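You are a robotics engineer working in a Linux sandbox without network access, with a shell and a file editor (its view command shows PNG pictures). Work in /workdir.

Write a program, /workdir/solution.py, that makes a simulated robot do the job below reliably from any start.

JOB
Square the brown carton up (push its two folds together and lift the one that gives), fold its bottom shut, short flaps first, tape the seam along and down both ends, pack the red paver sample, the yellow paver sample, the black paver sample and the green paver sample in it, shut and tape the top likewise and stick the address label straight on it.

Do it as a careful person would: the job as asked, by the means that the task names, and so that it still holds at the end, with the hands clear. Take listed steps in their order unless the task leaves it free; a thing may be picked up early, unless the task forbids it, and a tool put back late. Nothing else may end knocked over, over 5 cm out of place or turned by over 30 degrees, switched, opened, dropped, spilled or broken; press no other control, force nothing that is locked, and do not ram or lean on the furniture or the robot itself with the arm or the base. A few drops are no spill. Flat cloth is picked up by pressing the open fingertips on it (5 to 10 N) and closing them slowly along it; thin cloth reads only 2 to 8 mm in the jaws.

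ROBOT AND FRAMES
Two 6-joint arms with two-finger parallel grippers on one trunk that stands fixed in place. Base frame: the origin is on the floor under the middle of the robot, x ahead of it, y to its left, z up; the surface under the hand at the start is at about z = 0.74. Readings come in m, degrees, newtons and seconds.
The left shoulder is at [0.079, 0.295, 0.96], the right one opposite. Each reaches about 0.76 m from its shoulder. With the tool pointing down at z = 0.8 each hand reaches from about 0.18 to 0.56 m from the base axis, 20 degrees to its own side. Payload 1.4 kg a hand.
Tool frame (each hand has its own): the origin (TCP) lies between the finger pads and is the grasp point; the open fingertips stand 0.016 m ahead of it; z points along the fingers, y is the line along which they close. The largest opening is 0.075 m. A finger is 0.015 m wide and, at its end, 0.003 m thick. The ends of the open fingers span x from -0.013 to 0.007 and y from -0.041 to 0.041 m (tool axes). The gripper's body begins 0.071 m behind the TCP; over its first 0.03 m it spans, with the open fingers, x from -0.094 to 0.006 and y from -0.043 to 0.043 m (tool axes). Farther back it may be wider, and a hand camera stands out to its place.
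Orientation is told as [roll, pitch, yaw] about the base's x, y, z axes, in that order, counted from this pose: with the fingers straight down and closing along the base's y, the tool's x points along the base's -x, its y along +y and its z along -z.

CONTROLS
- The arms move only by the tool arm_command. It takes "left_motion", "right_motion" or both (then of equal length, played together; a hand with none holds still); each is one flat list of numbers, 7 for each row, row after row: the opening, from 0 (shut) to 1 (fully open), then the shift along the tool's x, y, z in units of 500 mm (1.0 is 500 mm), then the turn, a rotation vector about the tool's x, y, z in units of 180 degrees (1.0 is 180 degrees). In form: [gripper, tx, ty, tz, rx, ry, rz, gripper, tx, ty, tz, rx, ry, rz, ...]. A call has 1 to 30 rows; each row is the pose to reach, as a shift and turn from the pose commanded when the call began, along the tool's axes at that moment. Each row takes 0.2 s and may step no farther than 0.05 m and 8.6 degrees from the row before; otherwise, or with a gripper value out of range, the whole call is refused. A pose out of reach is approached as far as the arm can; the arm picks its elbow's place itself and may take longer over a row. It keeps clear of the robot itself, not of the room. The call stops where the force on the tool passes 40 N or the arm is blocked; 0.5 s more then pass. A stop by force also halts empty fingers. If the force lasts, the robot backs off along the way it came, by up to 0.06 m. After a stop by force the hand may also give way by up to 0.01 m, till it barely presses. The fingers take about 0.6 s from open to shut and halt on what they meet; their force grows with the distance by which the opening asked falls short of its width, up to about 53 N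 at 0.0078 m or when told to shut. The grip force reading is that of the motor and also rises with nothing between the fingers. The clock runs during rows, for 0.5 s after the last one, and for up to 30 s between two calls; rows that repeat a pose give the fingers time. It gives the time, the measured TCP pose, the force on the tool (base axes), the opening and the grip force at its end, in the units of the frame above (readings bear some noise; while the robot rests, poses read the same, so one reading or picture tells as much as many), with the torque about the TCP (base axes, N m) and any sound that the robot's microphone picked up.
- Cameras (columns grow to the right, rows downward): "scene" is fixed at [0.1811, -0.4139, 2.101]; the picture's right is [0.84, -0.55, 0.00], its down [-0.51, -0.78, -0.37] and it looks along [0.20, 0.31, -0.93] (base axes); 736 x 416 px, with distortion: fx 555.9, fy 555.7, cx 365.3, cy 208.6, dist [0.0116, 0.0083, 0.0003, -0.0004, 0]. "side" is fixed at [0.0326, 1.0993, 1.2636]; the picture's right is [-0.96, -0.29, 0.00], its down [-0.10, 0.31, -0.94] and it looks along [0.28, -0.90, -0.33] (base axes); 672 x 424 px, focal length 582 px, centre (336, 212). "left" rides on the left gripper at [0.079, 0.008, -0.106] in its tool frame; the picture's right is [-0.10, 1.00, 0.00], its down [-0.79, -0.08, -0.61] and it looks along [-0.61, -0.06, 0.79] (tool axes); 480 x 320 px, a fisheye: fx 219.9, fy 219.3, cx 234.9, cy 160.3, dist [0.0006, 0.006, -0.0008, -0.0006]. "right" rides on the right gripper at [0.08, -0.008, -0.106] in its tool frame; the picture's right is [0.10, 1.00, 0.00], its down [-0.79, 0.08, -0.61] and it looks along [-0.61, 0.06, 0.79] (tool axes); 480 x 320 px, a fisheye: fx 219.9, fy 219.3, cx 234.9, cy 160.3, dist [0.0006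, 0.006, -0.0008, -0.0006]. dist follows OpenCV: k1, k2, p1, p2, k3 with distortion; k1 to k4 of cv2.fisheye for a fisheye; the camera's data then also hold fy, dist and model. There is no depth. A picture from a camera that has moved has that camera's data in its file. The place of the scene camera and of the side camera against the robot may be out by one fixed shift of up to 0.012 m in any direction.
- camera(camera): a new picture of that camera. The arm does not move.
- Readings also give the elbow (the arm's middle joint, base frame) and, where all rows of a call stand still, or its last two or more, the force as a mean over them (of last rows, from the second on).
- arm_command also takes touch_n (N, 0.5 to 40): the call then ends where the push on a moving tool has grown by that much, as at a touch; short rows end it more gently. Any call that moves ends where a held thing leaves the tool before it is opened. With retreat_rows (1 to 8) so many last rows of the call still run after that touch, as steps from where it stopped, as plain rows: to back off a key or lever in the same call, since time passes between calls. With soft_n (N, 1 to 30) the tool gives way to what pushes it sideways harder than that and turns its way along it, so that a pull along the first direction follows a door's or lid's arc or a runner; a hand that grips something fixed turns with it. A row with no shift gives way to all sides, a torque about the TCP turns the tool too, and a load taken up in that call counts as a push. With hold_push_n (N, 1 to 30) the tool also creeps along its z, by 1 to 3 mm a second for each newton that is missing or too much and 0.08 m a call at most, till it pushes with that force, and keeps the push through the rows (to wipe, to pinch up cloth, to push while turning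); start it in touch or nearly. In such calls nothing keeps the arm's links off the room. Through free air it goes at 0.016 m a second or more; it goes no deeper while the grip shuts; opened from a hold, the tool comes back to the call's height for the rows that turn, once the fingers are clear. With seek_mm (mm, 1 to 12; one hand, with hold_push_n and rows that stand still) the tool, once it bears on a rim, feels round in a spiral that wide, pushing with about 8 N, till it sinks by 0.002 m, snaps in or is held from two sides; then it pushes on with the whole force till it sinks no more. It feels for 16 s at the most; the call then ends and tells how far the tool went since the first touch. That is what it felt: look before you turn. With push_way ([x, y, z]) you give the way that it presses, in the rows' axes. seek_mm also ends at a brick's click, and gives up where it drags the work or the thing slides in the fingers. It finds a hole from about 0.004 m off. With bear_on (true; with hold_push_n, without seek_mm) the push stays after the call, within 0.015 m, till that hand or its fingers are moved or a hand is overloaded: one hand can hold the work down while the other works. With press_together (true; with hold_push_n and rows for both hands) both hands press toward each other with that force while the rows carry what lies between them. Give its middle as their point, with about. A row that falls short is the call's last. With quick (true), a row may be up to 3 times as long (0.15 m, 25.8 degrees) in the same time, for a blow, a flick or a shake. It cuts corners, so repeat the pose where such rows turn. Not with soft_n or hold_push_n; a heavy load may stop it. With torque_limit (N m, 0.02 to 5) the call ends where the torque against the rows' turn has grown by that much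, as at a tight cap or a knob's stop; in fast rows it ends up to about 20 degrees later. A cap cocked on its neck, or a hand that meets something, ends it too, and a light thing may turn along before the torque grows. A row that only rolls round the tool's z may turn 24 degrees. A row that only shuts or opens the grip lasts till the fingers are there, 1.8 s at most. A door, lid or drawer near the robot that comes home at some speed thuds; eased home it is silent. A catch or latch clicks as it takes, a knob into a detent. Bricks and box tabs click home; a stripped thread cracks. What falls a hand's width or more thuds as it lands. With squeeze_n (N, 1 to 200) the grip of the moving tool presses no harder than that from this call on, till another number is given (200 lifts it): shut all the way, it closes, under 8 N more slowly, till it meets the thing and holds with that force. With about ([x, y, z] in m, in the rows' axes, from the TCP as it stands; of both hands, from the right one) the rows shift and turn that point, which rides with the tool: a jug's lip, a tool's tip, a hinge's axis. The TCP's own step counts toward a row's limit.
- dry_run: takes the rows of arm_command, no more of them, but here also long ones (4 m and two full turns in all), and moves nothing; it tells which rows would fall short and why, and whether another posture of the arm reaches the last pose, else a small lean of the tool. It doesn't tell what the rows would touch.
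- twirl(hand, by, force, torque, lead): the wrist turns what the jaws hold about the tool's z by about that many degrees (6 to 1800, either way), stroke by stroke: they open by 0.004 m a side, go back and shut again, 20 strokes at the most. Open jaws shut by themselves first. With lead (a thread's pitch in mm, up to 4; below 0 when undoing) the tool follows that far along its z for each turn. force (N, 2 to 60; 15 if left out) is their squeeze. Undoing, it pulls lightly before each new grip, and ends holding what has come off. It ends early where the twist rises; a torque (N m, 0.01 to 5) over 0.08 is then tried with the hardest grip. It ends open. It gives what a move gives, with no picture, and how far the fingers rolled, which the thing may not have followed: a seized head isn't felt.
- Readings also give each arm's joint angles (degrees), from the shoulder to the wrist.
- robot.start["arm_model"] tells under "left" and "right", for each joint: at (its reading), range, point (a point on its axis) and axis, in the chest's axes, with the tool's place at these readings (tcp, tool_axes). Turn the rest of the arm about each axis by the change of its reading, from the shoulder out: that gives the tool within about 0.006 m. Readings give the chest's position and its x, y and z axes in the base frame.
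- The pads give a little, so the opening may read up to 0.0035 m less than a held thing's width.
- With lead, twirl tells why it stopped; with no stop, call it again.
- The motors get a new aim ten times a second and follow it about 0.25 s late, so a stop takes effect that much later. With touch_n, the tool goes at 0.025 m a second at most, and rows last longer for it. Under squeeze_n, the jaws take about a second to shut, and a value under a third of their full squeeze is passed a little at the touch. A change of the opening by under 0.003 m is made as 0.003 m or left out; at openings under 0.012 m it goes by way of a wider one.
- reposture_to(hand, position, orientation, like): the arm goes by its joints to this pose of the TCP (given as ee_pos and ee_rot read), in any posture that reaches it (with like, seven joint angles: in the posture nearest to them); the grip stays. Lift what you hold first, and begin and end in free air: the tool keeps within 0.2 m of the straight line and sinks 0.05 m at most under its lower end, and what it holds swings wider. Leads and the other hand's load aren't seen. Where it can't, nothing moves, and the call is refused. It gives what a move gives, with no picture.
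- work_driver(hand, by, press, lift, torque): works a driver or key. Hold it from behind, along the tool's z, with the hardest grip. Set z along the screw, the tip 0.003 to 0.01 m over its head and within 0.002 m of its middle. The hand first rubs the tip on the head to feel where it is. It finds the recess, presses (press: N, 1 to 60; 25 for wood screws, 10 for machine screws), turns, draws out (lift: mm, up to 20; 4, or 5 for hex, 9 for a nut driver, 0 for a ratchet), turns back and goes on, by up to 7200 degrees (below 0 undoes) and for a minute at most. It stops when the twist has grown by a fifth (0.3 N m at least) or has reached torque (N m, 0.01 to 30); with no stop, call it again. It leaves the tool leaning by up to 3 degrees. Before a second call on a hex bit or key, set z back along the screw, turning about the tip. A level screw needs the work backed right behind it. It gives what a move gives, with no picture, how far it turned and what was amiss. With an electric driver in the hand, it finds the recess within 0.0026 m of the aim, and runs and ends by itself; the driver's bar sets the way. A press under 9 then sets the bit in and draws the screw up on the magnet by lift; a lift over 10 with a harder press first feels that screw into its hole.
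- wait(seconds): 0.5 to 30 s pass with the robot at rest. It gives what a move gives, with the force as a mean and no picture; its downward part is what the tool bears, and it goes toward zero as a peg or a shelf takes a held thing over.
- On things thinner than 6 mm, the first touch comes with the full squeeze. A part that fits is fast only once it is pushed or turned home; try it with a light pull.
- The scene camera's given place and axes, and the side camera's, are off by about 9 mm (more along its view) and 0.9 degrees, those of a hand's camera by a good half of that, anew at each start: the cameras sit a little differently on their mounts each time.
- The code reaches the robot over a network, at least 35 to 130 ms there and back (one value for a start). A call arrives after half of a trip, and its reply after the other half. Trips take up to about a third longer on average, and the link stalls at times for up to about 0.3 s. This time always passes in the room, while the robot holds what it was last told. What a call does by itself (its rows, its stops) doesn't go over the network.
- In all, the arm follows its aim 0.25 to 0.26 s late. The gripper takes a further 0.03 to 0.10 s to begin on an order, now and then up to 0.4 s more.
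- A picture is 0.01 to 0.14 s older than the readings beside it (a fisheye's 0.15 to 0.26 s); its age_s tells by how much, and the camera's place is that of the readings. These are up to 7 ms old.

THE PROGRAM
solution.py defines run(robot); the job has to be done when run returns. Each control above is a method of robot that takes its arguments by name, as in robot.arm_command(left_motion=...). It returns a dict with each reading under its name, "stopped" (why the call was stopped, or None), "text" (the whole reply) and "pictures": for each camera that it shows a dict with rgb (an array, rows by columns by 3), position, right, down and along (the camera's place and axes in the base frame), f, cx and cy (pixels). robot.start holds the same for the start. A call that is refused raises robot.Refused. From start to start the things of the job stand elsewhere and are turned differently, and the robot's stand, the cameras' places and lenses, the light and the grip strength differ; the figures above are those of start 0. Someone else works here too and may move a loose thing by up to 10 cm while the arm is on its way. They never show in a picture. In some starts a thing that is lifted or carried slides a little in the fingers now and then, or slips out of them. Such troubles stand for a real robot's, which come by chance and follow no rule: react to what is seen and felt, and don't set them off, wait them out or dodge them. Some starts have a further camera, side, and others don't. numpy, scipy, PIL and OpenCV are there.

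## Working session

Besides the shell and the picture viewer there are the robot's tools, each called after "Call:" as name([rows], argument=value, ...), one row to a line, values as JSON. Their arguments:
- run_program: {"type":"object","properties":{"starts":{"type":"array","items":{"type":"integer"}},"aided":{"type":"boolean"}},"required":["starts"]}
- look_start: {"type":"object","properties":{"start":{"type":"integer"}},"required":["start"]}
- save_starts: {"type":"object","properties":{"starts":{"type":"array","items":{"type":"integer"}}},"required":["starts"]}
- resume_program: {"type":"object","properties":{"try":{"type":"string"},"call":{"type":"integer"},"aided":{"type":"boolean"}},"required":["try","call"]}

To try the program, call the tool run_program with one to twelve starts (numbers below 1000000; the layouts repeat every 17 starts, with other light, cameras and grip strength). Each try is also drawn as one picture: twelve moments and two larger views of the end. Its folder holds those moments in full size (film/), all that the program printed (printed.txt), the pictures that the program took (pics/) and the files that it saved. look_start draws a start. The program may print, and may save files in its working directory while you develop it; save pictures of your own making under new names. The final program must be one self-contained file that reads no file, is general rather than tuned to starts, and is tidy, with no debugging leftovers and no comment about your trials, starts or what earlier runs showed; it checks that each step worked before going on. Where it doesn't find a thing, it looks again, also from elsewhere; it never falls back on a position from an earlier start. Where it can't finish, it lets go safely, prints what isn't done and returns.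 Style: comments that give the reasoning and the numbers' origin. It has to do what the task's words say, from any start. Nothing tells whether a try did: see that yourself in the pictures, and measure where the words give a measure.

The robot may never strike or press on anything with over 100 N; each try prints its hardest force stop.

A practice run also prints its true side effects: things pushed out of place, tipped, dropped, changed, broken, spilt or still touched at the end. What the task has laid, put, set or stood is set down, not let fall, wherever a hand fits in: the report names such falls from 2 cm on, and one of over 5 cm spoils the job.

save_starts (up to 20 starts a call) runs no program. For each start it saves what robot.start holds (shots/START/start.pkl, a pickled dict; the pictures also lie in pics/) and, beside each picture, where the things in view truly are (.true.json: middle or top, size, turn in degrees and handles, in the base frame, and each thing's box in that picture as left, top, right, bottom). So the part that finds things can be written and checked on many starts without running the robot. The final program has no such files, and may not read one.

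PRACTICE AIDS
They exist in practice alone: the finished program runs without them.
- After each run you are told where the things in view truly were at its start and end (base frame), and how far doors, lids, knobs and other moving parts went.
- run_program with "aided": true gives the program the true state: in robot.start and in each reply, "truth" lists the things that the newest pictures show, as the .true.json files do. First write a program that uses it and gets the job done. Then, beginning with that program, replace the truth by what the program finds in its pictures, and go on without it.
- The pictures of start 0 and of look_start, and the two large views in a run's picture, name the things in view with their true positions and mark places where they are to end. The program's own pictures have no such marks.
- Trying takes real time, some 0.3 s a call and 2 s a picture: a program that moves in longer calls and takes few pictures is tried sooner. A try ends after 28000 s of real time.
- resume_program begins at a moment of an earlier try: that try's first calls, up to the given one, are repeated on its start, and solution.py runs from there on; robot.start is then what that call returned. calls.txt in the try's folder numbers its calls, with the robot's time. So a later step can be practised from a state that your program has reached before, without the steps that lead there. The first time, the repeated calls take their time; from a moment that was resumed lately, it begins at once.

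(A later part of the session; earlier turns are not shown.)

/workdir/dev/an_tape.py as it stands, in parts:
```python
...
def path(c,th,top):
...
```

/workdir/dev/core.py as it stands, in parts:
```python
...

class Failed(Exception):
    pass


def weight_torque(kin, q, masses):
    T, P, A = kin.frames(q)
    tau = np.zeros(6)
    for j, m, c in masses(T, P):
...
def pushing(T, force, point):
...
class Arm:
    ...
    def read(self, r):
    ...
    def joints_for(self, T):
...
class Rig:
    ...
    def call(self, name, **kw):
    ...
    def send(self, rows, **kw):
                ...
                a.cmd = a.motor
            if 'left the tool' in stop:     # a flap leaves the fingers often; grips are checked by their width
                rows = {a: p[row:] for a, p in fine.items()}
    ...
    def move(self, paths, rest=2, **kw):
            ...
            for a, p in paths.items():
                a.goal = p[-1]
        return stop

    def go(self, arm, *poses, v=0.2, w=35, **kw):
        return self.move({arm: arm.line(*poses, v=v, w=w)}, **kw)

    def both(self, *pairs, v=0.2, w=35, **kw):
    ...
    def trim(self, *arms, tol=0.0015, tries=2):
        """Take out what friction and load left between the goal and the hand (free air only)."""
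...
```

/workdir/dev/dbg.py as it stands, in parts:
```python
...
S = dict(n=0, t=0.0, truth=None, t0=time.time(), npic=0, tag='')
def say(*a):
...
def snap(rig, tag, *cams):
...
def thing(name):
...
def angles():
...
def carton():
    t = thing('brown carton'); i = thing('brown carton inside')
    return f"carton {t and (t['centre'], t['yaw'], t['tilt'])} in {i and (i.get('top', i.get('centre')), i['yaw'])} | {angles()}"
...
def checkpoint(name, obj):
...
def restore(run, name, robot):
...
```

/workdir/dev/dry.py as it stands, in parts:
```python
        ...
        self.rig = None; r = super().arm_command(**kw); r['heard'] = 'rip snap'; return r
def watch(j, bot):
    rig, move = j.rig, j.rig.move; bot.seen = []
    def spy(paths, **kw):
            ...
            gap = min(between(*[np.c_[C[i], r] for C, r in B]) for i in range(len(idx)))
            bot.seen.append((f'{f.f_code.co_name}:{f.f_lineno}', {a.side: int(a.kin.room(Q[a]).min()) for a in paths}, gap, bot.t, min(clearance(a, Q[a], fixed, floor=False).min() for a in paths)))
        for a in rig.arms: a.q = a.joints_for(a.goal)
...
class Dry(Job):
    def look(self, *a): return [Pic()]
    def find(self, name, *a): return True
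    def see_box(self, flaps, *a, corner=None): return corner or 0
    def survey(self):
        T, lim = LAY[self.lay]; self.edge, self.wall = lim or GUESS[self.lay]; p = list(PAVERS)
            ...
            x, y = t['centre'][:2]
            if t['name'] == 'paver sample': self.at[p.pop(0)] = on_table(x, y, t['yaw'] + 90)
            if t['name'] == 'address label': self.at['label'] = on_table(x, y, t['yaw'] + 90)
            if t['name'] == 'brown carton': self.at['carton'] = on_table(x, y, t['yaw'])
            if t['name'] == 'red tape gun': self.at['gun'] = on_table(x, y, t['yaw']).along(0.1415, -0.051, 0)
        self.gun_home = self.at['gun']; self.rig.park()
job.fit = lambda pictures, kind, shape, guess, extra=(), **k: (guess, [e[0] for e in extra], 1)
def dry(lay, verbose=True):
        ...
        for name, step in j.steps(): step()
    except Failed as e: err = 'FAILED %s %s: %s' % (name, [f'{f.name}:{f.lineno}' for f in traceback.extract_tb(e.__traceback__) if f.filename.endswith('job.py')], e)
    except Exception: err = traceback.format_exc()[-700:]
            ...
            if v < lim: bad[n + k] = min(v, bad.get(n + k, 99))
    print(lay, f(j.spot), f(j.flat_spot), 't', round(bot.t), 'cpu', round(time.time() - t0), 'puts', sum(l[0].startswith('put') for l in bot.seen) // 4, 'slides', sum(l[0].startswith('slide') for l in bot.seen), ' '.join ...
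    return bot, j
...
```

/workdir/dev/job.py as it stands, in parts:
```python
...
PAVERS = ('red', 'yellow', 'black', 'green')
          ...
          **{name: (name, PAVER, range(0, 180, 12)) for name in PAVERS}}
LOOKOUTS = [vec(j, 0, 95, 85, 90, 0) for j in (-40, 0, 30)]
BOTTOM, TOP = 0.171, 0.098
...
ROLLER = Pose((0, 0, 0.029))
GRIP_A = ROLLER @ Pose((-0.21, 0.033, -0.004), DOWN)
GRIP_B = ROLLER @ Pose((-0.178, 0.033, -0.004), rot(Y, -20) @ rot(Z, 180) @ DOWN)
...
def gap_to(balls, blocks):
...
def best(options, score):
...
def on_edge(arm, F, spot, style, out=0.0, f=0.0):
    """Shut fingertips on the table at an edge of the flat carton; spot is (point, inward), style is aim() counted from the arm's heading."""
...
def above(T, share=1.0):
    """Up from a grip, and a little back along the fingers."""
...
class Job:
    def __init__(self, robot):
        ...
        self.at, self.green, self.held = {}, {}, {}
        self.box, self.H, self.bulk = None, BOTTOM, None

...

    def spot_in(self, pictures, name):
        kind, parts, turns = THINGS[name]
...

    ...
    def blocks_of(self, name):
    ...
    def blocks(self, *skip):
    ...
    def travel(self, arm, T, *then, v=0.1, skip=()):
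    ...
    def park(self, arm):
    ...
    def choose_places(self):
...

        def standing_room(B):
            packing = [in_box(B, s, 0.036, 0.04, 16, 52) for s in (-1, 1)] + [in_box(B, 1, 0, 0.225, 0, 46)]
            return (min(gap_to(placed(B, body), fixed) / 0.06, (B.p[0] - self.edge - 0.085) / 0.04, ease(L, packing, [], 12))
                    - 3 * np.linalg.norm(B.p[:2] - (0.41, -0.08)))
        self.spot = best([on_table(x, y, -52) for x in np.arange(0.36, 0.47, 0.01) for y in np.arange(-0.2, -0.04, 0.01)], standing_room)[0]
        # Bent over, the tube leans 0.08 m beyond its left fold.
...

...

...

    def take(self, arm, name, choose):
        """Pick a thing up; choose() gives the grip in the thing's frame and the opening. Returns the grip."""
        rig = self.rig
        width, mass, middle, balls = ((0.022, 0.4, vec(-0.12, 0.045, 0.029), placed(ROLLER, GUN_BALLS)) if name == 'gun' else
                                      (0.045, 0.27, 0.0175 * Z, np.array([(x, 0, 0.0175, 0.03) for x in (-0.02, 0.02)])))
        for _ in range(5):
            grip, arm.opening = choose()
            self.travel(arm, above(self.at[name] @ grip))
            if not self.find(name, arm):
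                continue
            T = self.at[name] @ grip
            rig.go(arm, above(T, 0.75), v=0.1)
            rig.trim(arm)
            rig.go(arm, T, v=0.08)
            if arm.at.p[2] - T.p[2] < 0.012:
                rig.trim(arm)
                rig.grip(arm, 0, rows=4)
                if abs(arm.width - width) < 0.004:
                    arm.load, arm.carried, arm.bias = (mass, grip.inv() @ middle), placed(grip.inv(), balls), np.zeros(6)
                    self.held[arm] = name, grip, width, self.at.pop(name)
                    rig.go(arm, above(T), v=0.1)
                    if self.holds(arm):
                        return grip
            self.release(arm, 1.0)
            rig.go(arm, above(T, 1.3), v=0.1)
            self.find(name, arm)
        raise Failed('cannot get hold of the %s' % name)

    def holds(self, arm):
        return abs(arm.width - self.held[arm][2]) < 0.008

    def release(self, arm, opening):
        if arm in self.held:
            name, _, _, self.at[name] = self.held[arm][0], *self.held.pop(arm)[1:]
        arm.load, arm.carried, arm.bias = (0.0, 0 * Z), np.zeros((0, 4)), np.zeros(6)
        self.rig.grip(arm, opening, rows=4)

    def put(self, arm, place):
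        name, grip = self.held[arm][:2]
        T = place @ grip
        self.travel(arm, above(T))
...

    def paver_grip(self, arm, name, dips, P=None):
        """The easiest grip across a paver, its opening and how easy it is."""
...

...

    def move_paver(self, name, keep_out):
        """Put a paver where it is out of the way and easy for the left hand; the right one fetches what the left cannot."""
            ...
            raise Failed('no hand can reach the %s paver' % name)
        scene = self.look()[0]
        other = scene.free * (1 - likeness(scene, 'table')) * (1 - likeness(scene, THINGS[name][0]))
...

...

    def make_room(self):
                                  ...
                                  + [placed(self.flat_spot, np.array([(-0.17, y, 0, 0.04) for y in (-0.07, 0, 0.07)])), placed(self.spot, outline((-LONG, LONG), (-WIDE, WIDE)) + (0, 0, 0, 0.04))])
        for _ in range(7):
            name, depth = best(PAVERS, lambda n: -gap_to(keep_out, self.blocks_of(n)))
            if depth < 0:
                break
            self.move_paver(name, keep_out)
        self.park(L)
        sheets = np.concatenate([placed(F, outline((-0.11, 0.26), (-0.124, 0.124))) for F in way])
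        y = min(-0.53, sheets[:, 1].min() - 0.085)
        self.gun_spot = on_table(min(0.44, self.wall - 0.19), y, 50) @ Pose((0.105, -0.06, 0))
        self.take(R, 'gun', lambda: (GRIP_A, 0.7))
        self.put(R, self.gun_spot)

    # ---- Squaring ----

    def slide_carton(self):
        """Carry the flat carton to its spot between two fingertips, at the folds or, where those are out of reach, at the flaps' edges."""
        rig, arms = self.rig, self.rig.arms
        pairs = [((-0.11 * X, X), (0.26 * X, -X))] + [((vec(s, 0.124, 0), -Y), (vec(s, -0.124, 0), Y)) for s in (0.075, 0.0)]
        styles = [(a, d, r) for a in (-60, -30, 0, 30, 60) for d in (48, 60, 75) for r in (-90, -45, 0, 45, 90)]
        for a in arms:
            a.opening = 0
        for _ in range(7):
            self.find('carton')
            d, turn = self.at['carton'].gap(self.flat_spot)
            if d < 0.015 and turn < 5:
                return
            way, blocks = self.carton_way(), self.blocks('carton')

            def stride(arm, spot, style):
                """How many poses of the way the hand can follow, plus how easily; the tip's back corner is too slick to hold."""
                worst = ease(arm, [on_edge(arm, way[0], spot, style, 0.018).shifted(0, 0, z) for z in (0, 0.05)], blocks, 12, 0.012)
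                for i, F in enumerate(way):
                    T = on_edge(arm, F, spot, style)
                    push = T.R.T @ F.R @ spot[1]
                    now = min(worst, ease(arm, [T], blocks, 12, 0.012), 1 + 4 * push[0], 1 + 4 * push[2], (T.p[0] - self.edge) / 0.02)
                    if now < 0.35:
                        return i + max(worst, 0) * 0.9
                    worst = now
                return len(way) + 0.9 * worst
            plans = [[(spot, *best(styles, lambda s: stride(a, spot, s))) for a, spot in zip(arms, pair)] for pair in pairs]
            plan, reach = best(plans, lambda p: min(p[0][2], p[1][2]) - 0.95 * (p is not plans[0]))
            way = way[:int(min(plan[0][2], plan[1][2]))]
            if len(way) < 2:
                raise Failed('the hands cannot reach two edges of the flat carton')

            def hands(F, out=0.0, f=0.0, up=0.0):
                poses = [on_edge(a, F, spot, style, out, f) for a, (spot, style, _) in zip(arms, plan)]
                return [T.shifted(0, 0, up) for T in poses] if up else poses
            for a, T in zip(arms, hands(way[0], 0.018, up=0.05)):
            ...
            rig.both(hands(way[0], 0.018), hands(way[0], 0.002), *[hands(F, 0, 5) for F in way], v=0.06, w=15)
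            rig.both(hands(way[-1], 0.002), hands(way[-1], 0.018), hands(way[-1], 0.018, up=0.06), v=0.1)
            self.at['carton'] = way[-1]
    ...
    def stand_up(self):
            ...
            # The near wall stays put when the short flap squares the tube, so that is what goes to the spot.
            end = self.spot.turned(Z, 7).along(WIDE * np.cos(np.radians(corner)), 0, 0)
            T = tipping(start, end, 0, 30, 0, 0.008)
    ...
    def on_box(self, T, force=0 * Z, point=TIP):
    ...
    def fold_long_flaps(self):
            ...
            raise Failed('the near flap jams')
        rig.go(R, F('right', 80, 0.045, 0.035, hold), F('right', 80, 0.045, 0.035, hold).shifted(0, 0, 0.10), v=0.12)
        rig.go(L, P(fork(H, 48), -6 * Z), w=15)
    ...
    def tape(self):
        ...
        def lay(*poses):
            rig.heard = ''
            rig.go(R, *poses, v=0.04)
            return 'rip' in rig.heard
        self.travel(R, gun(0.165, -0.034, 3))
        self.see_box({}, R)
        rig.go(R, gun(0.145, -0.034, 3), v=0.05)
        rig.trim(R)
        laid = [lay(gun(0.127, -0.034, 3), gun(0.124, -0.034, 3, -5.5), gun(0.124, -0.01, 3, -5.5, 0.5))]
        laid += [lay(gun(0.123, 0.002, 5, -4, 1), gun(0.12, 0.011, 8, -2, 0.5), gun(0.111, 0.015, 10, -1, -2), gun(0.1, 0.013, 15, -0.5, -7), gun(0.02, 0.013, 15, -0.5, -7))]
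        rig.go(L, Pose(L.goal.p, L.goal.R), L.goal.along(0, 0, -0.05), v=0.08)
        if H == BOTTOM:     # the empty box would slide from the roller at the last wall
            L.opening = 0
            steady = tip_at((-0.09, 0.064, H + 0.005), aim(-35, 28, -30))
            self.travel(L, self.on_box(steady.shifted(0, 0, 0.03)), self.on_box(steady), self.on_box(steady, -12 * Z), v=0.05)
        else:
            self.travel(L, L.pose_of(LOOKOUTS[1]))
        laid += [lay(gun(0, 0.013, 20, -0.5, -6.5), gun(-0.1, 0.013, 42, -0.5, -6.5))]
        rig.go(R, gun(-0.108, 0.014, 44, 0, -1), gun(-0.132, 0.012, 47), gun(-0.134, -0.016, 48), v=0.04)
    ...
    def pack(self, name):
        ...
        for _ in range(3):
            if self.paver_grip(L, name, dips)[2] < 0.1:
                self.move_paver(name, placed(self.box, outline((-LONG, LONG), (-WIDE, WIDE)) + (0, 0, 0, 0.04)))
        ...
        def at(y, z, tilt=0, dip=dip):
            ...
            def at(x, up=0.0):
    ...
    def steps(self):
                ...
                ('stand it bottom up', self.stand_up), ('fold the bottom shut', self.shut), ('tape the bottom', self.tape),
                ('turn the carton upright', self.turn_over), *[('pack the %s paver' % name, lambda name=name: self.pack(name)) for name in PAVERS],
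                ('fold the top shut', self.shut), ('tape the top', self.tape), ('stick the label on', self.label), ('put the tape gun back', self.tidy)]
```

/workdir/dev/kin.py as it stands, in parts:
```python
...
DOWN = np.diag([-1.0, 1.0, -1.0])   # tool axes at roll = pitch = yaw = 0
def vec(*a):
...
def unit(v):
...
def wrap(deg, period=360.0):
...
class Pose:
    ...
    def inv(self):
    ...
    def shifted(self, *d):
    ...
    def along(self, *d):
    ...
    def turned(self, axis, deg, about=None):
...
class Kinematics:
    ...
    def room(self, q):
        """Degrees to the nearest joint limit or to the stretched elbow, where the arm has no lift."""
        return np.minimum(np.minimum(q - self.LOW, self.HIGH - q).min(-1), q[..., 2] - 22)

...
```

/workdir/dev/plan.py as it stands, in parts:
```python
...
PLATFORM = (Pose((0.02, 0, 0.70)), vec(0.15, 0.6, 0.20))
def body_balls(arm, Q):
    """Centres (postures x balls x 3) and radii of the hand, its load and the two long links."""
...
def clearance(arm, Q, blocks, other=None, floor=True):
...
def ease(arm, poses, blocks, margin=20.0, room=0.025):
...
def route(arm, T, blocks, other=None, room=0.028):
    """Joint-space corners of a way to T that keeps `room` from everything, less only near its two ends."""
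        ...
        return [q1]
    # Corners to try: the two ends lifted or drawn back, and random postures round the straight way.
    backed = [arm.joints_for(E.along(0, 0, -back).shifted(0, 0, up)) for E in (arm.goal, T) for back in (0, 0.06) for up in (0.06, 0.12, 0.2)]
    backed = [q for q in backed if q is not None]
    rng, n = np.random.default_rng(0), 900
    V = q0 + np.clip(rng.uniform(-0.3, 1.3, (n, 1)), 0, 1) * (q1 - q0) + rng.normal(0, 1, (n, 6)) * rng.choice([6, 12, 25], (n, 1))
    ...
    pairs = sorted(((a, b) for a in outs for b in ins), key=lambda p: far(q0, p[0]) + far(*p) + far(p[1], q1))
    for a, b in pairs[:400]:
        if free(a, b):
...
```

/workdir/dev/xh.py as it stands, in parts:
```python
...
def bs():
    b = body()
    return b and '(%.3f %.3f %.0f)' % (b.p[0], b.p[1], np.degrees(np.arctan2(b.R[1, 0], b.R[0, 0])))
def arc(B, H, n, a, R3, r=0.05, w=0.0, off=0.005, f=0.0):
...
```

```bash
cd /workdir/dev; python - <<'E'
import re
s=open('kin.py').read()
s=s.replace("q[..., 2] - 22)","0.6 * (q[..., 2] - 22))")
open('kin.py','w').write(s)

s=open('core.py').read()
s=s.replace('''class Failed(Exception):
    pass
''','''class Failed(Exception):
    pass


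class Dropped(Failed):
    pass
''')
s=s.replace("if 'left the tool' in stop:     # a flap leaves the fingers often; grips are checked by their width","if 'left the tool' in stop and not any(a.load[0] for a in rows):     # a flap leaves the fingers often")
s=s.replace('''                a.goal = p[-1]
        return stop
''','''                a.goal = p[-1]
        for a in paths:
            if a.load[0] and (a.width < 0.012 or 'left the tool' in (stop or '')):
                raise Dropped('the %s hand lost its load' % a.side)
        return stop
''')
open('core.py','w').write(s)

s=open('job.py').read()
def rep(a,b):
    global s
    assert s.count(a)==1,(s.count(a),a)
    s=s.replace(a,b)
def between(a,b,new):
    global s
    i=s.index(a); k=s.index(b,i); s=s[:i]+new+s[k:]
rep("vec(j, 0, 95, 85, 90, 0)","vec(j, 0, 100, 76, 90, 0)")
rep("GRIP_A = ROLLER @ Pose((-0.21, 0.033, -0.004), DOWN)","GRIPS_A = [ROLLER @ Pose((-0.21, 0.033, -0.004), aim(0, dip)) for dip in (85, 75, 65, 55)]")
rep("(B.p[0] - self.edge - 0.085) / 0.04","(B.p[0] - self.edge - 0.085) / 0.025")
rep("np.linalg.norm(B.p[:2] - (0.41, -0.08))","np.linalg.norm(B.p[:2] - (0.405, -0.08))")
rep("for x in np.arange(0.36, 0.47, 0.01) for y in np.arange(-0.2, -0.04, 0.01)]","for x in np.arange(0.365, 0.44, 0.01) for y in np.arange(-0.2, -0.04, 0.01)]")
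rep("self.spot.turned(Z, 7)","self.spot.turned(Z, 4)")
between("    def take(self","    def paver_grip",'''    def take(self, arm, name, choose):
        """Pick a thing up; choose() gives the grip in the thing's frame and the opening. Returns the grip."""
        rig = self.rig
        widths, mass, middle, balls = (((0.022,), 0.4, vec(-0.12, 0.045, 0.029), placed(ROLLER, GUN_BALLS)) if name == 'gun' else
                                       ((0.045, 0.035), 0.27, 0.0175 * Z, np.array([(x, 0, 0.0175, 0.03) for x in (-0.02, 0.02)])))
        for _ in range(5):
            grip, arm.opening = choose()
            self.travel(arm, above(self.at[name] @ grip))
            if not self.find(name, arm):
                continue
            T = self.at[name] @ grip
            rig.go(arm, above(T, 0.75), v=0.1)
            rig.trim(arm)
            rig.go(arm, T, v=0.08)
            if arm.at.p[2] - T.p[2] < 0.012:
                rig.trim(arm)
                rig.grip(arm, 0, rows=4)
                if min(abs(arm.width - w) for w in widths) < 0.004:
                    arm.load, arm.carried, arm.bias = (mass, grip.inv() @ middle), placed(grip.inv(), balls), np.zeros(6)
                    self.held[arm] = name, grip
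                    self.came_from = self.at.pop(name)
                    rig.go(arm, T.shifted(0, 0, 0.012), above(T), v=0.1)
                    return grip
            rig.grip(arm, 1.0)
            rig.go(arm, above(T, 1.2), v=0.1)
            self.find(name, arm)
        raise Failed('cannot get hold of the %s' % name)

    def release(self, arm, opening):
        name, grip = self.held.pop(arm)
        T = arm.goal @ grip.inv()
        self.at[name] = on_table(*T.p[:2], yaw_of(T))
        arm.load, arm.carried, arm.bias = (0.0, 0 * Z), np.zeros((0, 4)), np.zeros(6)
        self.rig.grip(arm, opening, rows=4)

    def put(self, arm, place):
        name, grip = self.held[arm]
        T = place @ grip
        self.travel(arm, above(T))
        self.rig.trim(arm)
        self.rig.go(arm, T.shifted(0, 0, 0.012), T.shifted(0, 0, -0.002), v=0.06)
        self.release(arm, 0.7 if name == 'gun' else 0.85)
        self.rig.go(arm, above(T, 1.1), v=0.12)
        self.find(name, arm)

    def carrying(self, action, *args):
        """Do something that carries a thing; where that slips out of the fingers, look for it and begin anew."""
        for _ in range(3):
            try:
                return action(*args)
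            except Dropped:
                for arm, (name, _) in list(self.held.items()):
                    self.release(arm, 0.85)
                    self.park(arm)
                    self.find(name)
        return action(*args)

''')
between("    def move_paver","        scene = self.look()[0]",'''    def draw_in(self, name):
        """Hook a fingertip over the far edge of a paver that no hand can grip, and pull it nearer."""
        P = self.at[name]

        def poses(arm, dip, roll):
            out = unit((P.p - arm.kin.base) * (1, 1, 0))
            way = P.R.T @ out
            # Pulled at the end that is nearer to the shoulder, a paver that lies across turns its length toward the arm.
            edge = np.sign(way) * ((0.0375, 0, 0) if abs(way[0]) > 0.8 else (-0.02, 0.0225, 0))
            T = tip_at(P @ edge + 0.02 * out + 0.028 * Z, aim(np.degrees(np.arctan2(out[1], out[0])), dip, roll))
            return [T.shifted(0, 0, 0.035), pushing(T, -6 * Z, TIP), pushing(T.shifted(-0.07 * out), -6 * Z - 4 * out, TIP), T.shifted(0.04 * Z - 0.07 * out)]
        for arm in self.rig.arms:
            arm.opening = 0
        options = [(arm, dip, roll) for arm in self.rig.arms for dip in (28, 34, 40, 46, 52) for roll in (90, -90)]
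        (arm, *style), score = best(options, lambda o: ease(o[0], poses(*o), self.blocks(name), 12, 0.008) + o[1] / 100)
        if score < 0.6:
            raise Failed('no hand can reach the %s paver' % name)
        first, *rest = poses(arm, *style)
        self.travel(arm, first, *rest, v=0.05)
        self.find(name, arm)

    def move_paver(self, name, keep_out):
        """Put a paver where it is out of the way and easy for the left hand; the right one fetches what the left cannot."""
        L, R = self.rig.arms
        dips = (46, 52, 60, 70, 80, 90)
        for _ in range(4):
            arm = best([L, R], lambda a: self.paver_grip(a, name, dips)[2] + 0.3 * (a is L))[0]
            if self.paver_grip(arm, name, dips)[2] > 0.2:
                break
            self.draw_in(name)
        if arm is L:
            self.park(R)
''')
between("        for _ in range(7):\n            name, depth","    # ---- Squaring",'''        for _ in range(7):
            behind = [n for n in PAVERS if self.at[n].p[1] < 0.06]      # there the box would bar the left hand's way
            name, depth = best(PAVERS, lambda n: -gap_to(keep_out, self.blocks_of(n)) + 0.3 * (n in behind))
            if depth < 0:
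                break
            self.carrying(self.move_paver, name, keep_out)
        self.park(L)
        # The right hand works at the right fold and beside the box.
        keep_out = np.concatenate([keep_out, placed(self.flat_spot, np.array([(0.3, 0, 0, 0.04)]))] + [placed(F, np.array([(0.27, 0, 0, 0.03)])) for F in way])
        wall, gun = self.blocks(*self.at), placed(ROLLER, GUN_BALLS)

        def handy(G):
            balls = placed(G, gun)
            room = min(between(balls, keep_out) / 0.03, gap_to(balls, wall) / 0.03, (balls[:, 0].min() - self.edge + 0.05) / 0.03, (balls[:, 1].min() + 0.74) / 0.03, 1)
            return room - 9 if room < 0 else min(room, ease(R, [G @ GRIP_B, above(G @ GRIP_B, 1.1)], wall, 12), self.gun_grip(G)[1]) - abs(G.p[1] + 0.45) / 10
        self.gun_spot = best([on_table(x, y, yaw) @ Pose((0.178, -0.033, 0)) for x in np.arange(0.26, 0.48, 0.03) for y in np.arange(-0.68, -0.5, 0.025) for yaw in (25, 40, 55)], handy)[0]
        self.carrying(self.move_gun, self.gun_spot)

    def gun_grip(self, *places):
        """The steepest grip from behind that the right hand manages at all these places of the gun, and how easy it is."""
        return best(GRIPS_A, lambda g: ease(self.rig.right, [T for G in places for T in (G @ g, above(G @ g, 1.1))], [], 12) - g.R[2, 2] / 10)

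    def move_gun(self, place):
        self.take(self.rig.right, 'gun', lambda: (self.gun_grip(self.at['gun'], place)[0], 0.7))
        self.gun_home = self.gun_home or self.came_from
        self.put(self.rig.right, place)

''')
rep("        self.gun_home = self.at['gun']\n","")
rep("self.box, self.H, self.bulk = None, BOTTOM, None","self.box, self.H, self.bulk, self.gun_home = None, BOTTOM, None, None")
rep("""        self.take(R, 'gun', lambda: (GRIP_A, 0.7))
        self.put(R, self.gun_home)
""","""        self.carrying(self.move_gun, self.gun_home)
""")
rep("pairs = [((-0.11 * X, X), (0.26 * X, -X))] + [((vec(s, 0.124, 0), -Y), (vec(s, -0.124, 0), Y)) for s in (0.075, 0.0)]",
"""pairs = ([((vec(-0.11, y, 0), X), (vec(0.26, y, 0), -X)) for y in (0, -0.07, 0.07)]
                 + [((vec(x, s * 0.124, 0), -s * Y), (vec(x, -s * 0.124, 0), s * Y)) for x in (0.075, 0.0, 0.15) for s in (1, -1)])""")
between("            def stride(arm","            if len(way) < 2:",'''            def stride(arm, spot, style):
                """How many poses of the way the hand can follow, plus how easily; the tip's back corner is too slick to hold."""
                worst = 1
                for i, F in enumerate(way):
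                    T, off = on_edge(arm, F, spot, style), F.R @ spot[1] * -0.018
                    push = T.R.T @ F.R @ spot[1]
                    now = min(worst, 1 + 4 * push[0], 1 + 4 * push[2], (T.p[0] - self.edge) / 0.02)
                    if now < 0.5 or (now := min(now, ease(arm, [T, T.shifted(off), T.shifted(off + 0.055 * Z)], blocks, 14, 0.012))) < 0.5:
                        return i + 0.9 * worst * (i > 0)
                    worst = now
                return len(way) + 0.9 * worst
            reach = -1
            for pair in pairs:
                option = [(spot, *best(styles, lambda s: stride(a, spot, s))) for a, spot in zip(arms, pair)]
                if min(o[2] for o in option) > reach + 0.5:
                    plan, reach = option, min(o[2] for o in option)
                if reach > len(way):
                    break
            way = way[:int(reach)]
''')
rep("hands(way[-1], 0.018, up=0.06)","hands(way[-1], 0.018, up=0.055)")
rep("F('right', 80, 0.045, 0.035, hold).shifted(0, 0, 0.10), v=0.12)","F('right', 80, 0.045, 0.035, aim(115, 48, 6)).shifted(0, 0, 0.09), v=0.12)")
between("        rig.go(L, Pose(L.goal.p, L.goal.R), L.goal.along(0, 0, -0.05), v=0.08)","        laid += [lay(gun(0, 0.013, 20",'''        rig.go(L, Pose(L.goal.p, L.goal.R), L.goal.along(0, 0, -0.05), v=0.08)
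        steady = tip_at((-0.09, 0.063, H + 0.005), aim(-42, 27, -60))
        if H == BOTTOM:     # the empty box would slide from the roller at the last wall
            L.opening = 0
            self.travel(L, self.on_box(steady.shifted(0, 0, 0.03)), self.on_box(steady), self.on_box(steady, -12 * Z), v=0.05)
        else:
            self.park(L)
''')
between("        rig.heard = ''\n        rig.go(R, gun(-0.135","        self.put(R, self.gun_spot)",'''        rig.heard = ''
        rig.go(R, gun(-0.135, -0.04, 46), v=0.05)
        if H == BOTTOM:
            rig.go(L, self.on_box(steady), self.on_box(steady.shifted(0, 0.05, 0.03)), v=0.1)
            self.park(L)
        rig.go(R, gun(-0.22, -0.03, 40), v=0.05)
        cut = 'snap' in rig.heard
        rig.go(R, gun(-0.22, 0.05, 36), v=0.1)
''')
rep("lambda name=name: self.pack(name)","lambda name=name: self.carrying(self.pack, name)")
rep("if self.paver_grip(L, name, dips)[2] < 0.1:","if self.paver_grip(L, name, dips)[2] < 0.15:")
open('job.py','w').write(s)

s=open('dry.py').read()
s=s.replace("self.gun_home = self.at['gun']; ","")
s=s.replace("min(clearance(a, Q[a], fixed, floor=False).min() for a in paths)))","min(nocarry(a, Q[a], fixed) for a in paths)))")
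s=s.replace("def watch(","""def nocarry(a, Q, fixed):
    C, r = body_balls(a, Q); n = len(hand_balls(0))
    g = np.where((r < 0.01) | ((np.arange(len(r)) >= n) & (r < 0.04)), 1, C[..., 2] - TABLE + 0.01 - r).min()
    return min(g, *(min(from_block(np.c_[c, r], T, h).min() for c in C) for T, h in fixed))
def watch(""")
s=s.replace("    def find(self, name, *a): return True","""    def find(self, name, *a):
        if sys._getframe(1).f_code.co_name == 'draw_in': self.at[name] = self.at[name].turned(Z, -25).shifted(-0.035, -0.012, 0)
        return True""")
s=s.replace("f(j.flat_spot), 't'","f(j.flat_spot), hasattr(j, 'gun_spot') and f(j.gun_spot), 't'")
open('dry.py','w').write(s)
E
cat > dryall.sh <<'E'
cd /workdir/dev; export OMP_NUM_THREADS=1 OPENBLAS_NUM_THREADS=1; echo ${@:-0 1 2 3 4 5 6 7 8 9 10 11 12 13 14 15 16} | tr ' ' '\n' | xargs -P2 -n1 python dry.py 2>&1 | sort -n
E
time bash dryall.sh
```

```text
0 (0.41 -0.08 -52) (0.45 -0.17 -80) (0.54 -0.54 40) t 278 cpu 20 puts 2 slides 8  FAILED tape the bottom ['tape:621', 'put:262', 'travel:158']: the right hand finds no free way
1 (0.41 -0.08 -52) (0.45 -0.19 -70) (0.53 -0.58 25) t 267 cpu 19 puts 2 slides 4  FAILED tape the bottom ['tape:621', 'put:262', 'travel:158']: the right hand finds no free way
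2 (0.41 -0.08 -52) (0.45 -0.17 -80) (0.54 -0.54 40) t 289 cpu 18 puts 3 slides 4  FAILED tape the bottom ['tape:621', 'put:262', 'travel:158']: the right hand finds no free way
3 (0.41 -0.08 -52) (0.45 -0.19 -80) (0.50 -0.58 25) t 287 cpu 23 puts 2 slides 8 slide_carton:429fix=5 slide_carton:430l=8 FAILED tape the bottom ['tape:621', 'put:262', 'travel:158']: the right hand finds no free way
4 (0.41 -0.08 -52) (0.45 -0.13 -80) (0.48 -0.52 40) t 241 cpu 14 puts 1 slides 4  FAILED tape the bottom ['tape:621', 'put:262', 'travel:158']: the right hand finds no free way
5 (0.41 -0.08 -52) (0.45 -0.11 -80) (0.42 -0.45 55) t 287 cpu 23 puts 3 slides 4  FAILED tape the bottom ['tape:621', 'put:262', 'travel:158']: the right hand finds no free way
6 (0.43 -0.08 -52) (0.47 -0.15 -80) (0.54 -0.54 40) t 242 cpu 16 puts 1 slides 4  FAILED tape the bottom ['tape:621', 'put:262', 'travel:158']: the right hand finds no free way
7 (0.41 -0.08 -52) (0.45 -0.13 -80) (0.48 -0.52 40) t 265 cpu 18 puts 2 slides 4  FAILED tape the bottom ['tape:621', 'put:262', 'travel:158']: the right hand finds no free way
8 (0.42 -0.08 -52) (0.47 -0.11 -80) (0.48 -0.48 55) t 284 cpu 19 puts 3 slides 4  FAILED tape the bottom ['tape:621', 'put:262', 'travel:158']: the right hand finds no free way
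9 (0.41 -0.08 -52) (0.45 -0.13 -80) (0.48 -0.52 40) t 241 cpu 15 puts 1 slides 4  FAILED tape the bottom ['tape:621', 'put:262', 'travel:158']: the right hand finds no free way
10 (0.41 -0.08 -52) (0.43 -0.21 -70) (0.44 -0.61 25) t 269 cpu 18 puts 2 slides 4 take:237fix=6 put:262fix=-6 put:264fix=-1 put:266fix=-9 FAILED tape the bottom ['tape:621', 'put:262', 'travel:158']: the right hand finds no free way
11 (0.41 -0.08 -52) (0.47 -0.13 -80) (0.45 -0.48 55) t 264 cpu 20 puts 2 slides 4  FAILED tape the bottom ['tape:621', 'put:262', 'travel:158']: the right hand finds no free way
12 (0.44 -0.08 -52) (0.47 -0.11 -80) (0.54 -0.49 40) t 285 cpu 21 puts 3 slides 4 fold_short_flaps:519r=9 FAILED tape the bottom ['tape:621', 'put:262', 'travel:158']: the right hand finds no free way
13 (0.41 -0.08 -52) (0.45 -0.15 -80) (0.53 -0.53 25) t 286 cpu 24 puts 3 slides 4 put:262fix=1 put:264fix=6 put:266fix=0 FAILED tape the bottom ['tape:621', 'put:262', 'travel:158']: the right hand finds no free way
14 (0.43 -0.08 -52) (0.47 -0.21 -80) (0.56 -0.61 25) t 362 cpu 26 puts 4 slides 4  FAILED turn the carton upright ['turn_over:648', 'travel:158']: the left hand finds no free way
15 (0.40 -0.10 -52) (0.43 -0.21 -70) (0.47 -0.61 25) t 314 cpu 32 puts 3 slides 8 take:237fix=7 slide_carton:426gap=11 fold_long_flaps:538fix=5 fold_long_flaps:541fix=5 FAILED tape the bottom ['tape:621', 'put:262', 'travel:158']: the right hand finds no free way
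16 (0.41 -0.09 -52) (0.43 -0.21 -70) (0.53 -0.61 25) t 361 cpu 28 puts 4 slides 8  FAILED turn the carton upright ['turn_over:648', 'travel:158']: the left hand finds no free way
real	3m3.996s
user	5m18.748s
sys	0m9.874s
```

```bash
cd /workdir/dev; cat > s8.py <<'E'
import sys; sys.path.insert(0,'/workdir/dev')
from dry import *
bot,j=dry(4); L,R=j.rig.arms
T=above(j.gun_spot@GRIP_B); q0,q1=R.joints_for(R.goal),R.joints_for(T); print(q0,q1, L.q)
bl=j.blocks()+[PLATFORM]
for q in np.linspace(q0,q1,15):
    print(q.round(), [int(1000*clearance(R,q,[b])[0]) for b in bl], int(1000*clearance(R,q,[],L)[0]))
E
python s8.py
```

```text
4 (0.41 -0.08 -52) (0.45 -0.13 -80) (0.48 -0.52 40) t 241 cpu 14 puts 1 slides 4  FAILED tape the bottom ['tape:621', 'put:262', 'travel:158']: the right hand finds no free way
[ 88.986  12.338  85.451  20.244 145.564 -12.957] [-65.414  41.197  87.579  56.058  70.674  73.65 ] [-75.      4.998  90.     70.005  90.     -0.   ]
[ 89.  12.  85.  20. 146. -13.] [213, 178, 213, 204, 213, 213, 213, 105, 56] 95
[ 78.  14.  86.  23. 140.  -7.] [176, 146, 176, 153, 176, 176, 176, 43, 56] 140
[ 67.  16.  86.  25. 135.  -1.] [141, 136, 141, 123, 141, 141, 141, -11, 55] 141
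[ 56.  19.  86.  28. 130.   6.] [108, 108, 108, 108, 108, 108, 108, -51, 55] 108
[ 45.  21.  86.  30. 124.  12.] [79, 79, 79, 79, 79, 79, 79, -84, 55] 79
[ 34.  23.  86.  33. 119.  18.] [54, 54, 54, 54, 54, 54, 54, -86, 54] 54
[ 23.  25.  86.  36. 113.  24.] [36, 36, 36, 36, 36, 36, 36, -71, 36] 36
[ 12.  27.  87.  38. 108.  30.] [24, 24, 24, 24, 24, 24, 24, -55, 24] 24
[  1.  29.  87.  41. 103.  37.] [18, 18, 18, 18, 18, 18, 18, -24, 18] 18
[-10.  31.  87.  43.  97.  43.] [18, 18, 18, 18, 18, 18, 18, 9, 18] 18
[-21.  33.  87.  46.  92.  49.] [23, 23, 23, 23, 23, 23, 23, 23, 23] 23
[-32.  35.  87.  48.  87.  55.] [33, 33, 33, 33, 33, 33, 33, 33, 33] 33
[-43.  37.  87.  51.  81.  61.] [45, 45, 45, 45, 45, 45, 45, 45, 45] 45
[-54.  39.  87.  53.  76.  67.] [59, 59, 59, 59, 59, 59, 59, 59, 48] 59
[-65.  41.  88.  56.  71.  74.] [70, 70, 70, 70, 70, 70, 70, 70, 47] 70
```

```bash
cd /workdir/dev; python - <<'E'
s=open('plan.py').read()
s=s.replace("""    backed = [q for q in backed if q is not None]
""","""    backed = [q for q in backed if q is not None] + [q - lift * np.eye(6)[1] for q in np.linspace(q0, q1, 7) for lift in (10, 20, 32)]
""")
s=s.replace("the two ends lifted or drawn back, and random postures round the straight way.","the two ends lifted or drawn back, the straight way with the shoulder raised, and random postures round it.")
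open('plan.py','w').write(s)
E
cat > harness.py <<'E'
"""Practice harness: logs, extra pictures, checkpoints."""
import sys, glob, os
os.environ.setdefault('OMP_NUM_THREADS', '1')
sys.path.insert(0, '/workdir/dev')
import job, core, see
from job import *
from dbg import *
from xh import body
cv2.setNumThreads(1)
HELP = ('travel', 'park', 'release', 'lay', 'look', 'views', 'carrying', '<lambda>', '<listcomp>')
def where():
    f = sys._getframe(1)
    while f and (not f.f_code.co_filename.endswith('job.py') or f.f_code.co_name in HELP): f = f.f_back
    return f'{f.f_code.co_name}:{f.f_lineno}' if f else '?'
def xyz(T): return '(%.3f %.3f %.0f)' % (*T.p[:2], yaw_of(T))
def true_pose(name, near):
    T = S['truth'] or []
    key = dict(label='address label', carton='brown carton', gun='red tape gun').get(name, 'paver sample')
    c = [t for t in T if t['name'] == key]
    if not c: return None
    t = min(c, key=lambda t: np.linalg.norm(np.array(t['centre'][:2]) - near.p[:2]))
    P = on_table(*t['centre'][:2], t['yaw'] + 90 * (name not in ('gun', 'carton')))
    return (P.along(0.1415, -0.051, 0) if name == 'gun' else P), t.get('tilt'), t['centre'][2]
J = dict(snaps={}, job=None)
_move, _spot, _box, _fit = Rig.move, Job.spot_in, Job.see_box, job.fit
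def move(rig, paths, *a, **kw):
    j, w = J['job'], where(); heard = len(rig.heard)
    try: stop = _move(rig, paths, *a, **kw)
    except Failed as e: say(w, 'EXC', e); raise
    B = j.box or Pose()
    txt = [f"{a.side[0]} e{(B.R.T @ (a.at.p - a.goal.p) * 1000).round().astype(int)} F{(B.R.T @ a.force).round().astype(int)} w{a.width * 1000:.1f}" for a in rig.arms if a in paths or np.abs(getattr(a.goal, 'bears', (0 * Z,))[0]).max() > 0]
    if not w.startswith('survey'): say(w, *txt, 'STOP ' + stop[:90] if stop else '', rig.heard[heard:][:60])
    for key, cams in J['snaps'].items():
        if w.startswith(key) and (':' not in key or w == key): look(j, w.replace(':', ''), *cams)
    return stop
def look(j, tag, *cams):
    cams = [c for c in cams or ('side',) if c != 'side' or 'side' in J['cams']] or ['scene']
    snap(j.rig, tag, *cams)
    b = body()
    say('  snap', tag, b and xyz(b), angles())
def spot_in(j, pictures, name):
    ok = _spot(j, pictures, name)
    t = name in j.at and true_pose(name, j.at[name])
    say('  SEE', name, ok, name in j.at and xyz(j.at[name]), t and ('err', ((j.at[name].p - t[0].p)[:2] * 1000).round().astype(int), round(wrap(yaw_of(j.at[name]) - yaw_of(t[0]), 180)), 'tilt', t[1]), 'share %.2f' % J['share'])
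    return ok
def fit_(pictures, kind, shape, guess, extra=(), **kw):
    r = _fit(pictures, kind, shape, guess, extra, **kw); J['share'] = r[2]
    if extra:
        b = body(); c = thing('brown carton')
        say('  FIT', where(), 'guess', xyz(guess), 'got', xyz(r[0]), np.round(r[1]), 'share %.2f' % r[2], 'true', b and xyz(b), c and (c['centre'], c['yaw'], c['tilt']), 'wall', wall()[0], angles())
    return r
Rig.move, Job.spot_in, job.fit = move, spot_in, fit_
def plan_of(j):
    out = []
    for name, step in j.steps():
        out += [(name + ' short', j.fold_short_flaps), (name + ' long', j.fold_long_flaps)] if step == j.shut else [(name, step)]
    return out
def make(last=99, snaps={}, hook=None, ends=('scene', 'side')):
    @guarded
    def run(robot):
        J['snaps'], first = snaps, 0
        if robot.start.get('time_s', 0) > 0:
            key = np.r_[robot.start['time_s'], robot.start['left_ee_pos'], robot.start['right_ee_pos']]
            found = min(glob.glob('/workdir/runs/*/ck_*.key'), key=lambda f: np.abs(np.loadtxt(f) - key).max())
            run_, name = found.split('/')[-2], found.split('/')[-1][3:-4]
            j = restore(run_, name, robot); first = int(name); J['cams'] = j.cams; say('resumed', found, np.abs(np.loadtxt(found) - key).max())
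        else:
            j = S['obj'] = Job(robot); j.cams = J['cams'] = list(robot.start['pictures'])
        J['job'] = j
        if hook: hook(j)
        for i, (name, step) in list(enumerate(plan_of(j)))[first:last + 1]:
            say('=== STEP', i, name)
            try: step()
            except Exception as e:
                print('FAILED', i, name, [f'{f.name}:{f.lineno}' for f in traceback.extract_tb(e.__traceback__) if f.filename.endswith('job.py')], repr(e)[:120])
                say(traceback.format_exc()[-500:]); look(j, 'fail', 'scene', 'side', 'left', 'right'); checkpoint('crash', j)
                return
            if i: look(j, 'end%02d' % i, *ends)
            r = j.rig.call('wait', seconds=0.5)
            checkpoint('%02d' % (i + 1), j); np.savetxt('ck_%02d.key' % (i + 1), np.r_[r['time_s'], r['left_ee_pos'], r['right_ee_pos']])
        print('done to', i)
    return run
E
time bash dryall.sh
```

```text
0 (0.41 -0.08 -52) (0.45 -0.17 -80) (0.54 -0.54 40) t 278 cpu 22 puts 2 slides 8  FAILED tape the bottom ['tape:621', 'put:262', 'travel:158']: the right hand finds no free way
1 (0.41 -0.08 -52) (0.45 -0.19 -70) (0.53 -0.58 25) t 267 cpu 20 puts 2 slides 4  FAILED tape the bottom ['tape:621', 'put:262', 'travel:158']: the right hand finds no free way
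2 (0.41 -0.08 -52) (0.45 -0.17 -80) (0.54 -0.54 40) t 289 cpu 19 puts 3 slides 4  FAILED tape the bottom ['tape:621', 'put:262', 'travel:158']: the right hand finds no free way
3 (0.41 -0.08 -52) (0.45 -0.19 -80) (0.50 -0.58 25) t 287 cpu 22 puts 2 slides 8 slide_carton:429fix=5 slide_carton:430l=8 FAILED tape the bottom ['tape:621', 'put:262', 'travel:158']: the right hand finds no free way
4 (0.41 -0.08 -52) (0.45 -0.13 -80) (0.48 -0.52 40) t 241 cpu 14 puts 1 slides 4  FAILED tape the bottom ['tape:621', 'put:262', 'travel:158']: the right hand finds no free way
5 (0.41 -0.08 -52) (0.45 -0.11 -80) (0.42 -0.45 55) t 287 cpu 24 puts 3 slides 4  FAILED tape the bottom ['tape:621', 'put:262', 'travel:158']: the right hand finds no free way
6 (0.43 -0.08 -52) (0.47 -0.15 -80) (0.54 -0.54 40) t 242 cpu 14 puts 1 slides 4  FAILED tape the bottom ['tape:621', 'put:262', 'travel:158']: the right hand finds no free way
7 (0.41 -0.08 -52) (0.45 -0.13 -80) (0.48 -0.52 40) t 264 cpu 17 puts 2 slides 4  FAILED tape the bottom ['tape:621', 'put:262', 'travel:158']: the right hand finds no free way
8 (0.42 -0.08 -52) (0.47 -0.11 -80) (0.48 -0.48 55) t 284 cpu 19 puts 3 slides 4  FAILED tape the bottom ['tape:621', 'put:262', 'travel:158']: the right hand finds no free way
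9 (0.41 -0.08 -52) (0.45 -0.13 -80) (0.48 -0.52 40) t 241 cpu 16 puts 1 slides 4  FAILED tape the bottom ['tape:621', 'put:262', 'travel:158']: the right hand finds no free way
10 (0.41 -0.08 -52) (0.43 -0.21 -70) (0.44 -0.61 25) t 269 cpu 18 puts 2 slides 4 take:237fix=6 put:262fix=-6 put:264fix=-1 put:266fix=-9 FAILED tape the bottom ['tape:621', 'put:262', 'travel:158']: the right hand finds no free way
11 (0.41 -0.08 -52) (0.47 -0.13 -80) (0.45 -0.48 55) t 264 cpu 16 puts 2 slides 4  FAILED tape the bottom ['tape:621', 'put:262', 'travel:158']: the right hand finds no free way
12 (0.44 -0.08 -52) (0.47 -0.11 -80) (0.54 -0.49 40) t 285 cpu 20 puts 3 slides 4 fold_short_flaps:519r=9 FAILED tape the bottom ['tape:621', 'put:262', 'travel:158']: the right hand finds no free way
13 (0.41 -0.08 -52) (0.45 -0.15 -80) (0.53 -0.53 25) t 286 cpu 23 puts 3 slides 4 put:262fix=1 put:264fix=6 put:266fix=0 FAILED tape the bottom ['tape:621', 'put:262', 'travel:158']: the right hand finds no free way
14 (0.43 -0.08 -52) (0.47 -0.21 -80) (0.56 -0.61 25) t 362 cpu 25 puts 4 slides 4  FAILED turn the carton upright ['turn_over:648', 'travel:158']: the left hand finds no free way
15 (0.40 -0.10 -52) (0.43 -0.21 -70) (0.47 -0.61 25) t 314 cpu 31 puts 3 slides 8 take:237fix=7 slide_carton:426gap=11 fold_long_flaps:538fix=5 fold_long_flaps:541fix=5 FAILED tape the bottom ['tape:621', 'put:262', 'travel:158']: the right hand finds no free way
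16 (0.41 -0.09 -52) (0.43 -0.21 -70) (0.53 -0.61 25) t 361 cpu 32 puts 4 slides 8  FAILED turn the carton upright ['turn_over:648', 'travel:158']: the left hand finds no free way
real	3m6.452s
user	5m24.970s
sys	0m9.516s
```

```bash
cd /workdir/dev; cat > s8.py <<'E'
import sys; sys.path.insert(0,'/workdir/dev')
from dry import *
bot,j=dry(4); L,R=j.rig.arms
T=above(j.gun_spot@GRIP_B); q0,q1=R.joints_for(R.goal),R.joints_for(T); print(q0,q1, L.q)
bl=j.blocks()+[PLATFORM]
pickle.dump((R,L,T,bl),open('/tmp/r.pkl','wb'))
print(clearance(R,[q0,q1],bl,L))
for lift in (10,20,32):
  print([ (int(1000*clearance(R,q-lift*np.eye(6)[1],bl,L)[0]),int(R.kin.room(q-lift*np.eye(6)[1]))) for q in np.linspace(q0,q1,7)])
E
python s8.py; grep -n "backed" plan.py
```

```text
4 (0.41 -0.08 -52) (0.45 -0.13 -80) (0.48 -0.52 40) t 241 cpu 14 puts 1 slides 4  FAILED tape the bottom ['tape:621', 'put:262', 'travel:158']: the right hand finds no free way
[ 88.986  12.338  85.451  20.244 145.564 -12.957] [-65.414  41.197  87.579  56.058  70.674  73.65 ] [-75.      4.998  90.     70.005  90.     -0.   ]
[0.057 0.048]
[(57, 32), (25, 38), (-41, 38), (-44, 38), (41, 38), (53, 37), (51, 31)]
[(57, 32), (57, 38), (34, 38), (-9, 38), (51, 38), (55, 37), (54, 31)]
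[(55, 32), (56, 38), (56, 38), (57, 38), (57, 38), (57, 37), (57, 31)]
56:    backed = [arm.joints_for(E.along(0, 0, -back).shifted(0, 0, up)) for E in (arm.goal, T) for back in (0, 0.06) for up in (0.06, 0.12, 0.2)]
57:    backed = [q for q in backed if q is not None] + [q - lift * np.eye(6)[1] for q in np.linspace(q0, q1, 7) for lift in (10, 20, 32)]
60:    V = np.concatenate([np.reshape(backed, (-1, 6)), V])
62:    rank = (far(V, q0) + far(V, q1)) * (np.arange(len(V)) >= len(backed))
```

```bash
cd /workdir/dev; sed -i 's/for a, b in pairs\[:400\]:/for a, b in pairs[:150] + pairs[150::9]:/' plan.py; python - <<'E'
import sys,time; sys.path.insert(0,'/workdir/dev')
from dry import *
R,L,T,bl=pickle.load(open('/tmp/r.pkl','rb')); t=time.time(); print(route(R,T,bl,L),time.time()-t)
E
bash dryall.sh 4 14
```

```text
[array([ 27.354,   9.414,  74.023,  32.942, 129.035,   4.393]), array([-25.239,  27.654,  88.899,  53.88 ,  97.605,  51.977]), array([-65.414,  41.197,  87.579,  56.058,  70.674,  73.65 ])] 2.2678725719451904
4 (0.41 -0.08 -52) (0.45 -0.13 -80) (0.48 -0.52 40) t 650 cpu 22 puts 5 slides 4 tape:612fix=0 tape:614fix=0 tape:618fix=3 
14 (0.43 -0.08 -52) (0.47 -0.21 -80) (0.56 -0.61 25) t 711 cpu 25 puts 6 slides 4 tape:618fix=8 
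```

```bash
cd /workdir; cat > solution.py <<'E'
import sys; sys.path.insert(0, '/workdir/dev')
import harness
run = harness.make(snaps={k: ('scene',) for k in ('square_up', 'stand_up', 'fold_', 'turn_over', 'tape', 'label')})
E
```

```text
(no output)
```

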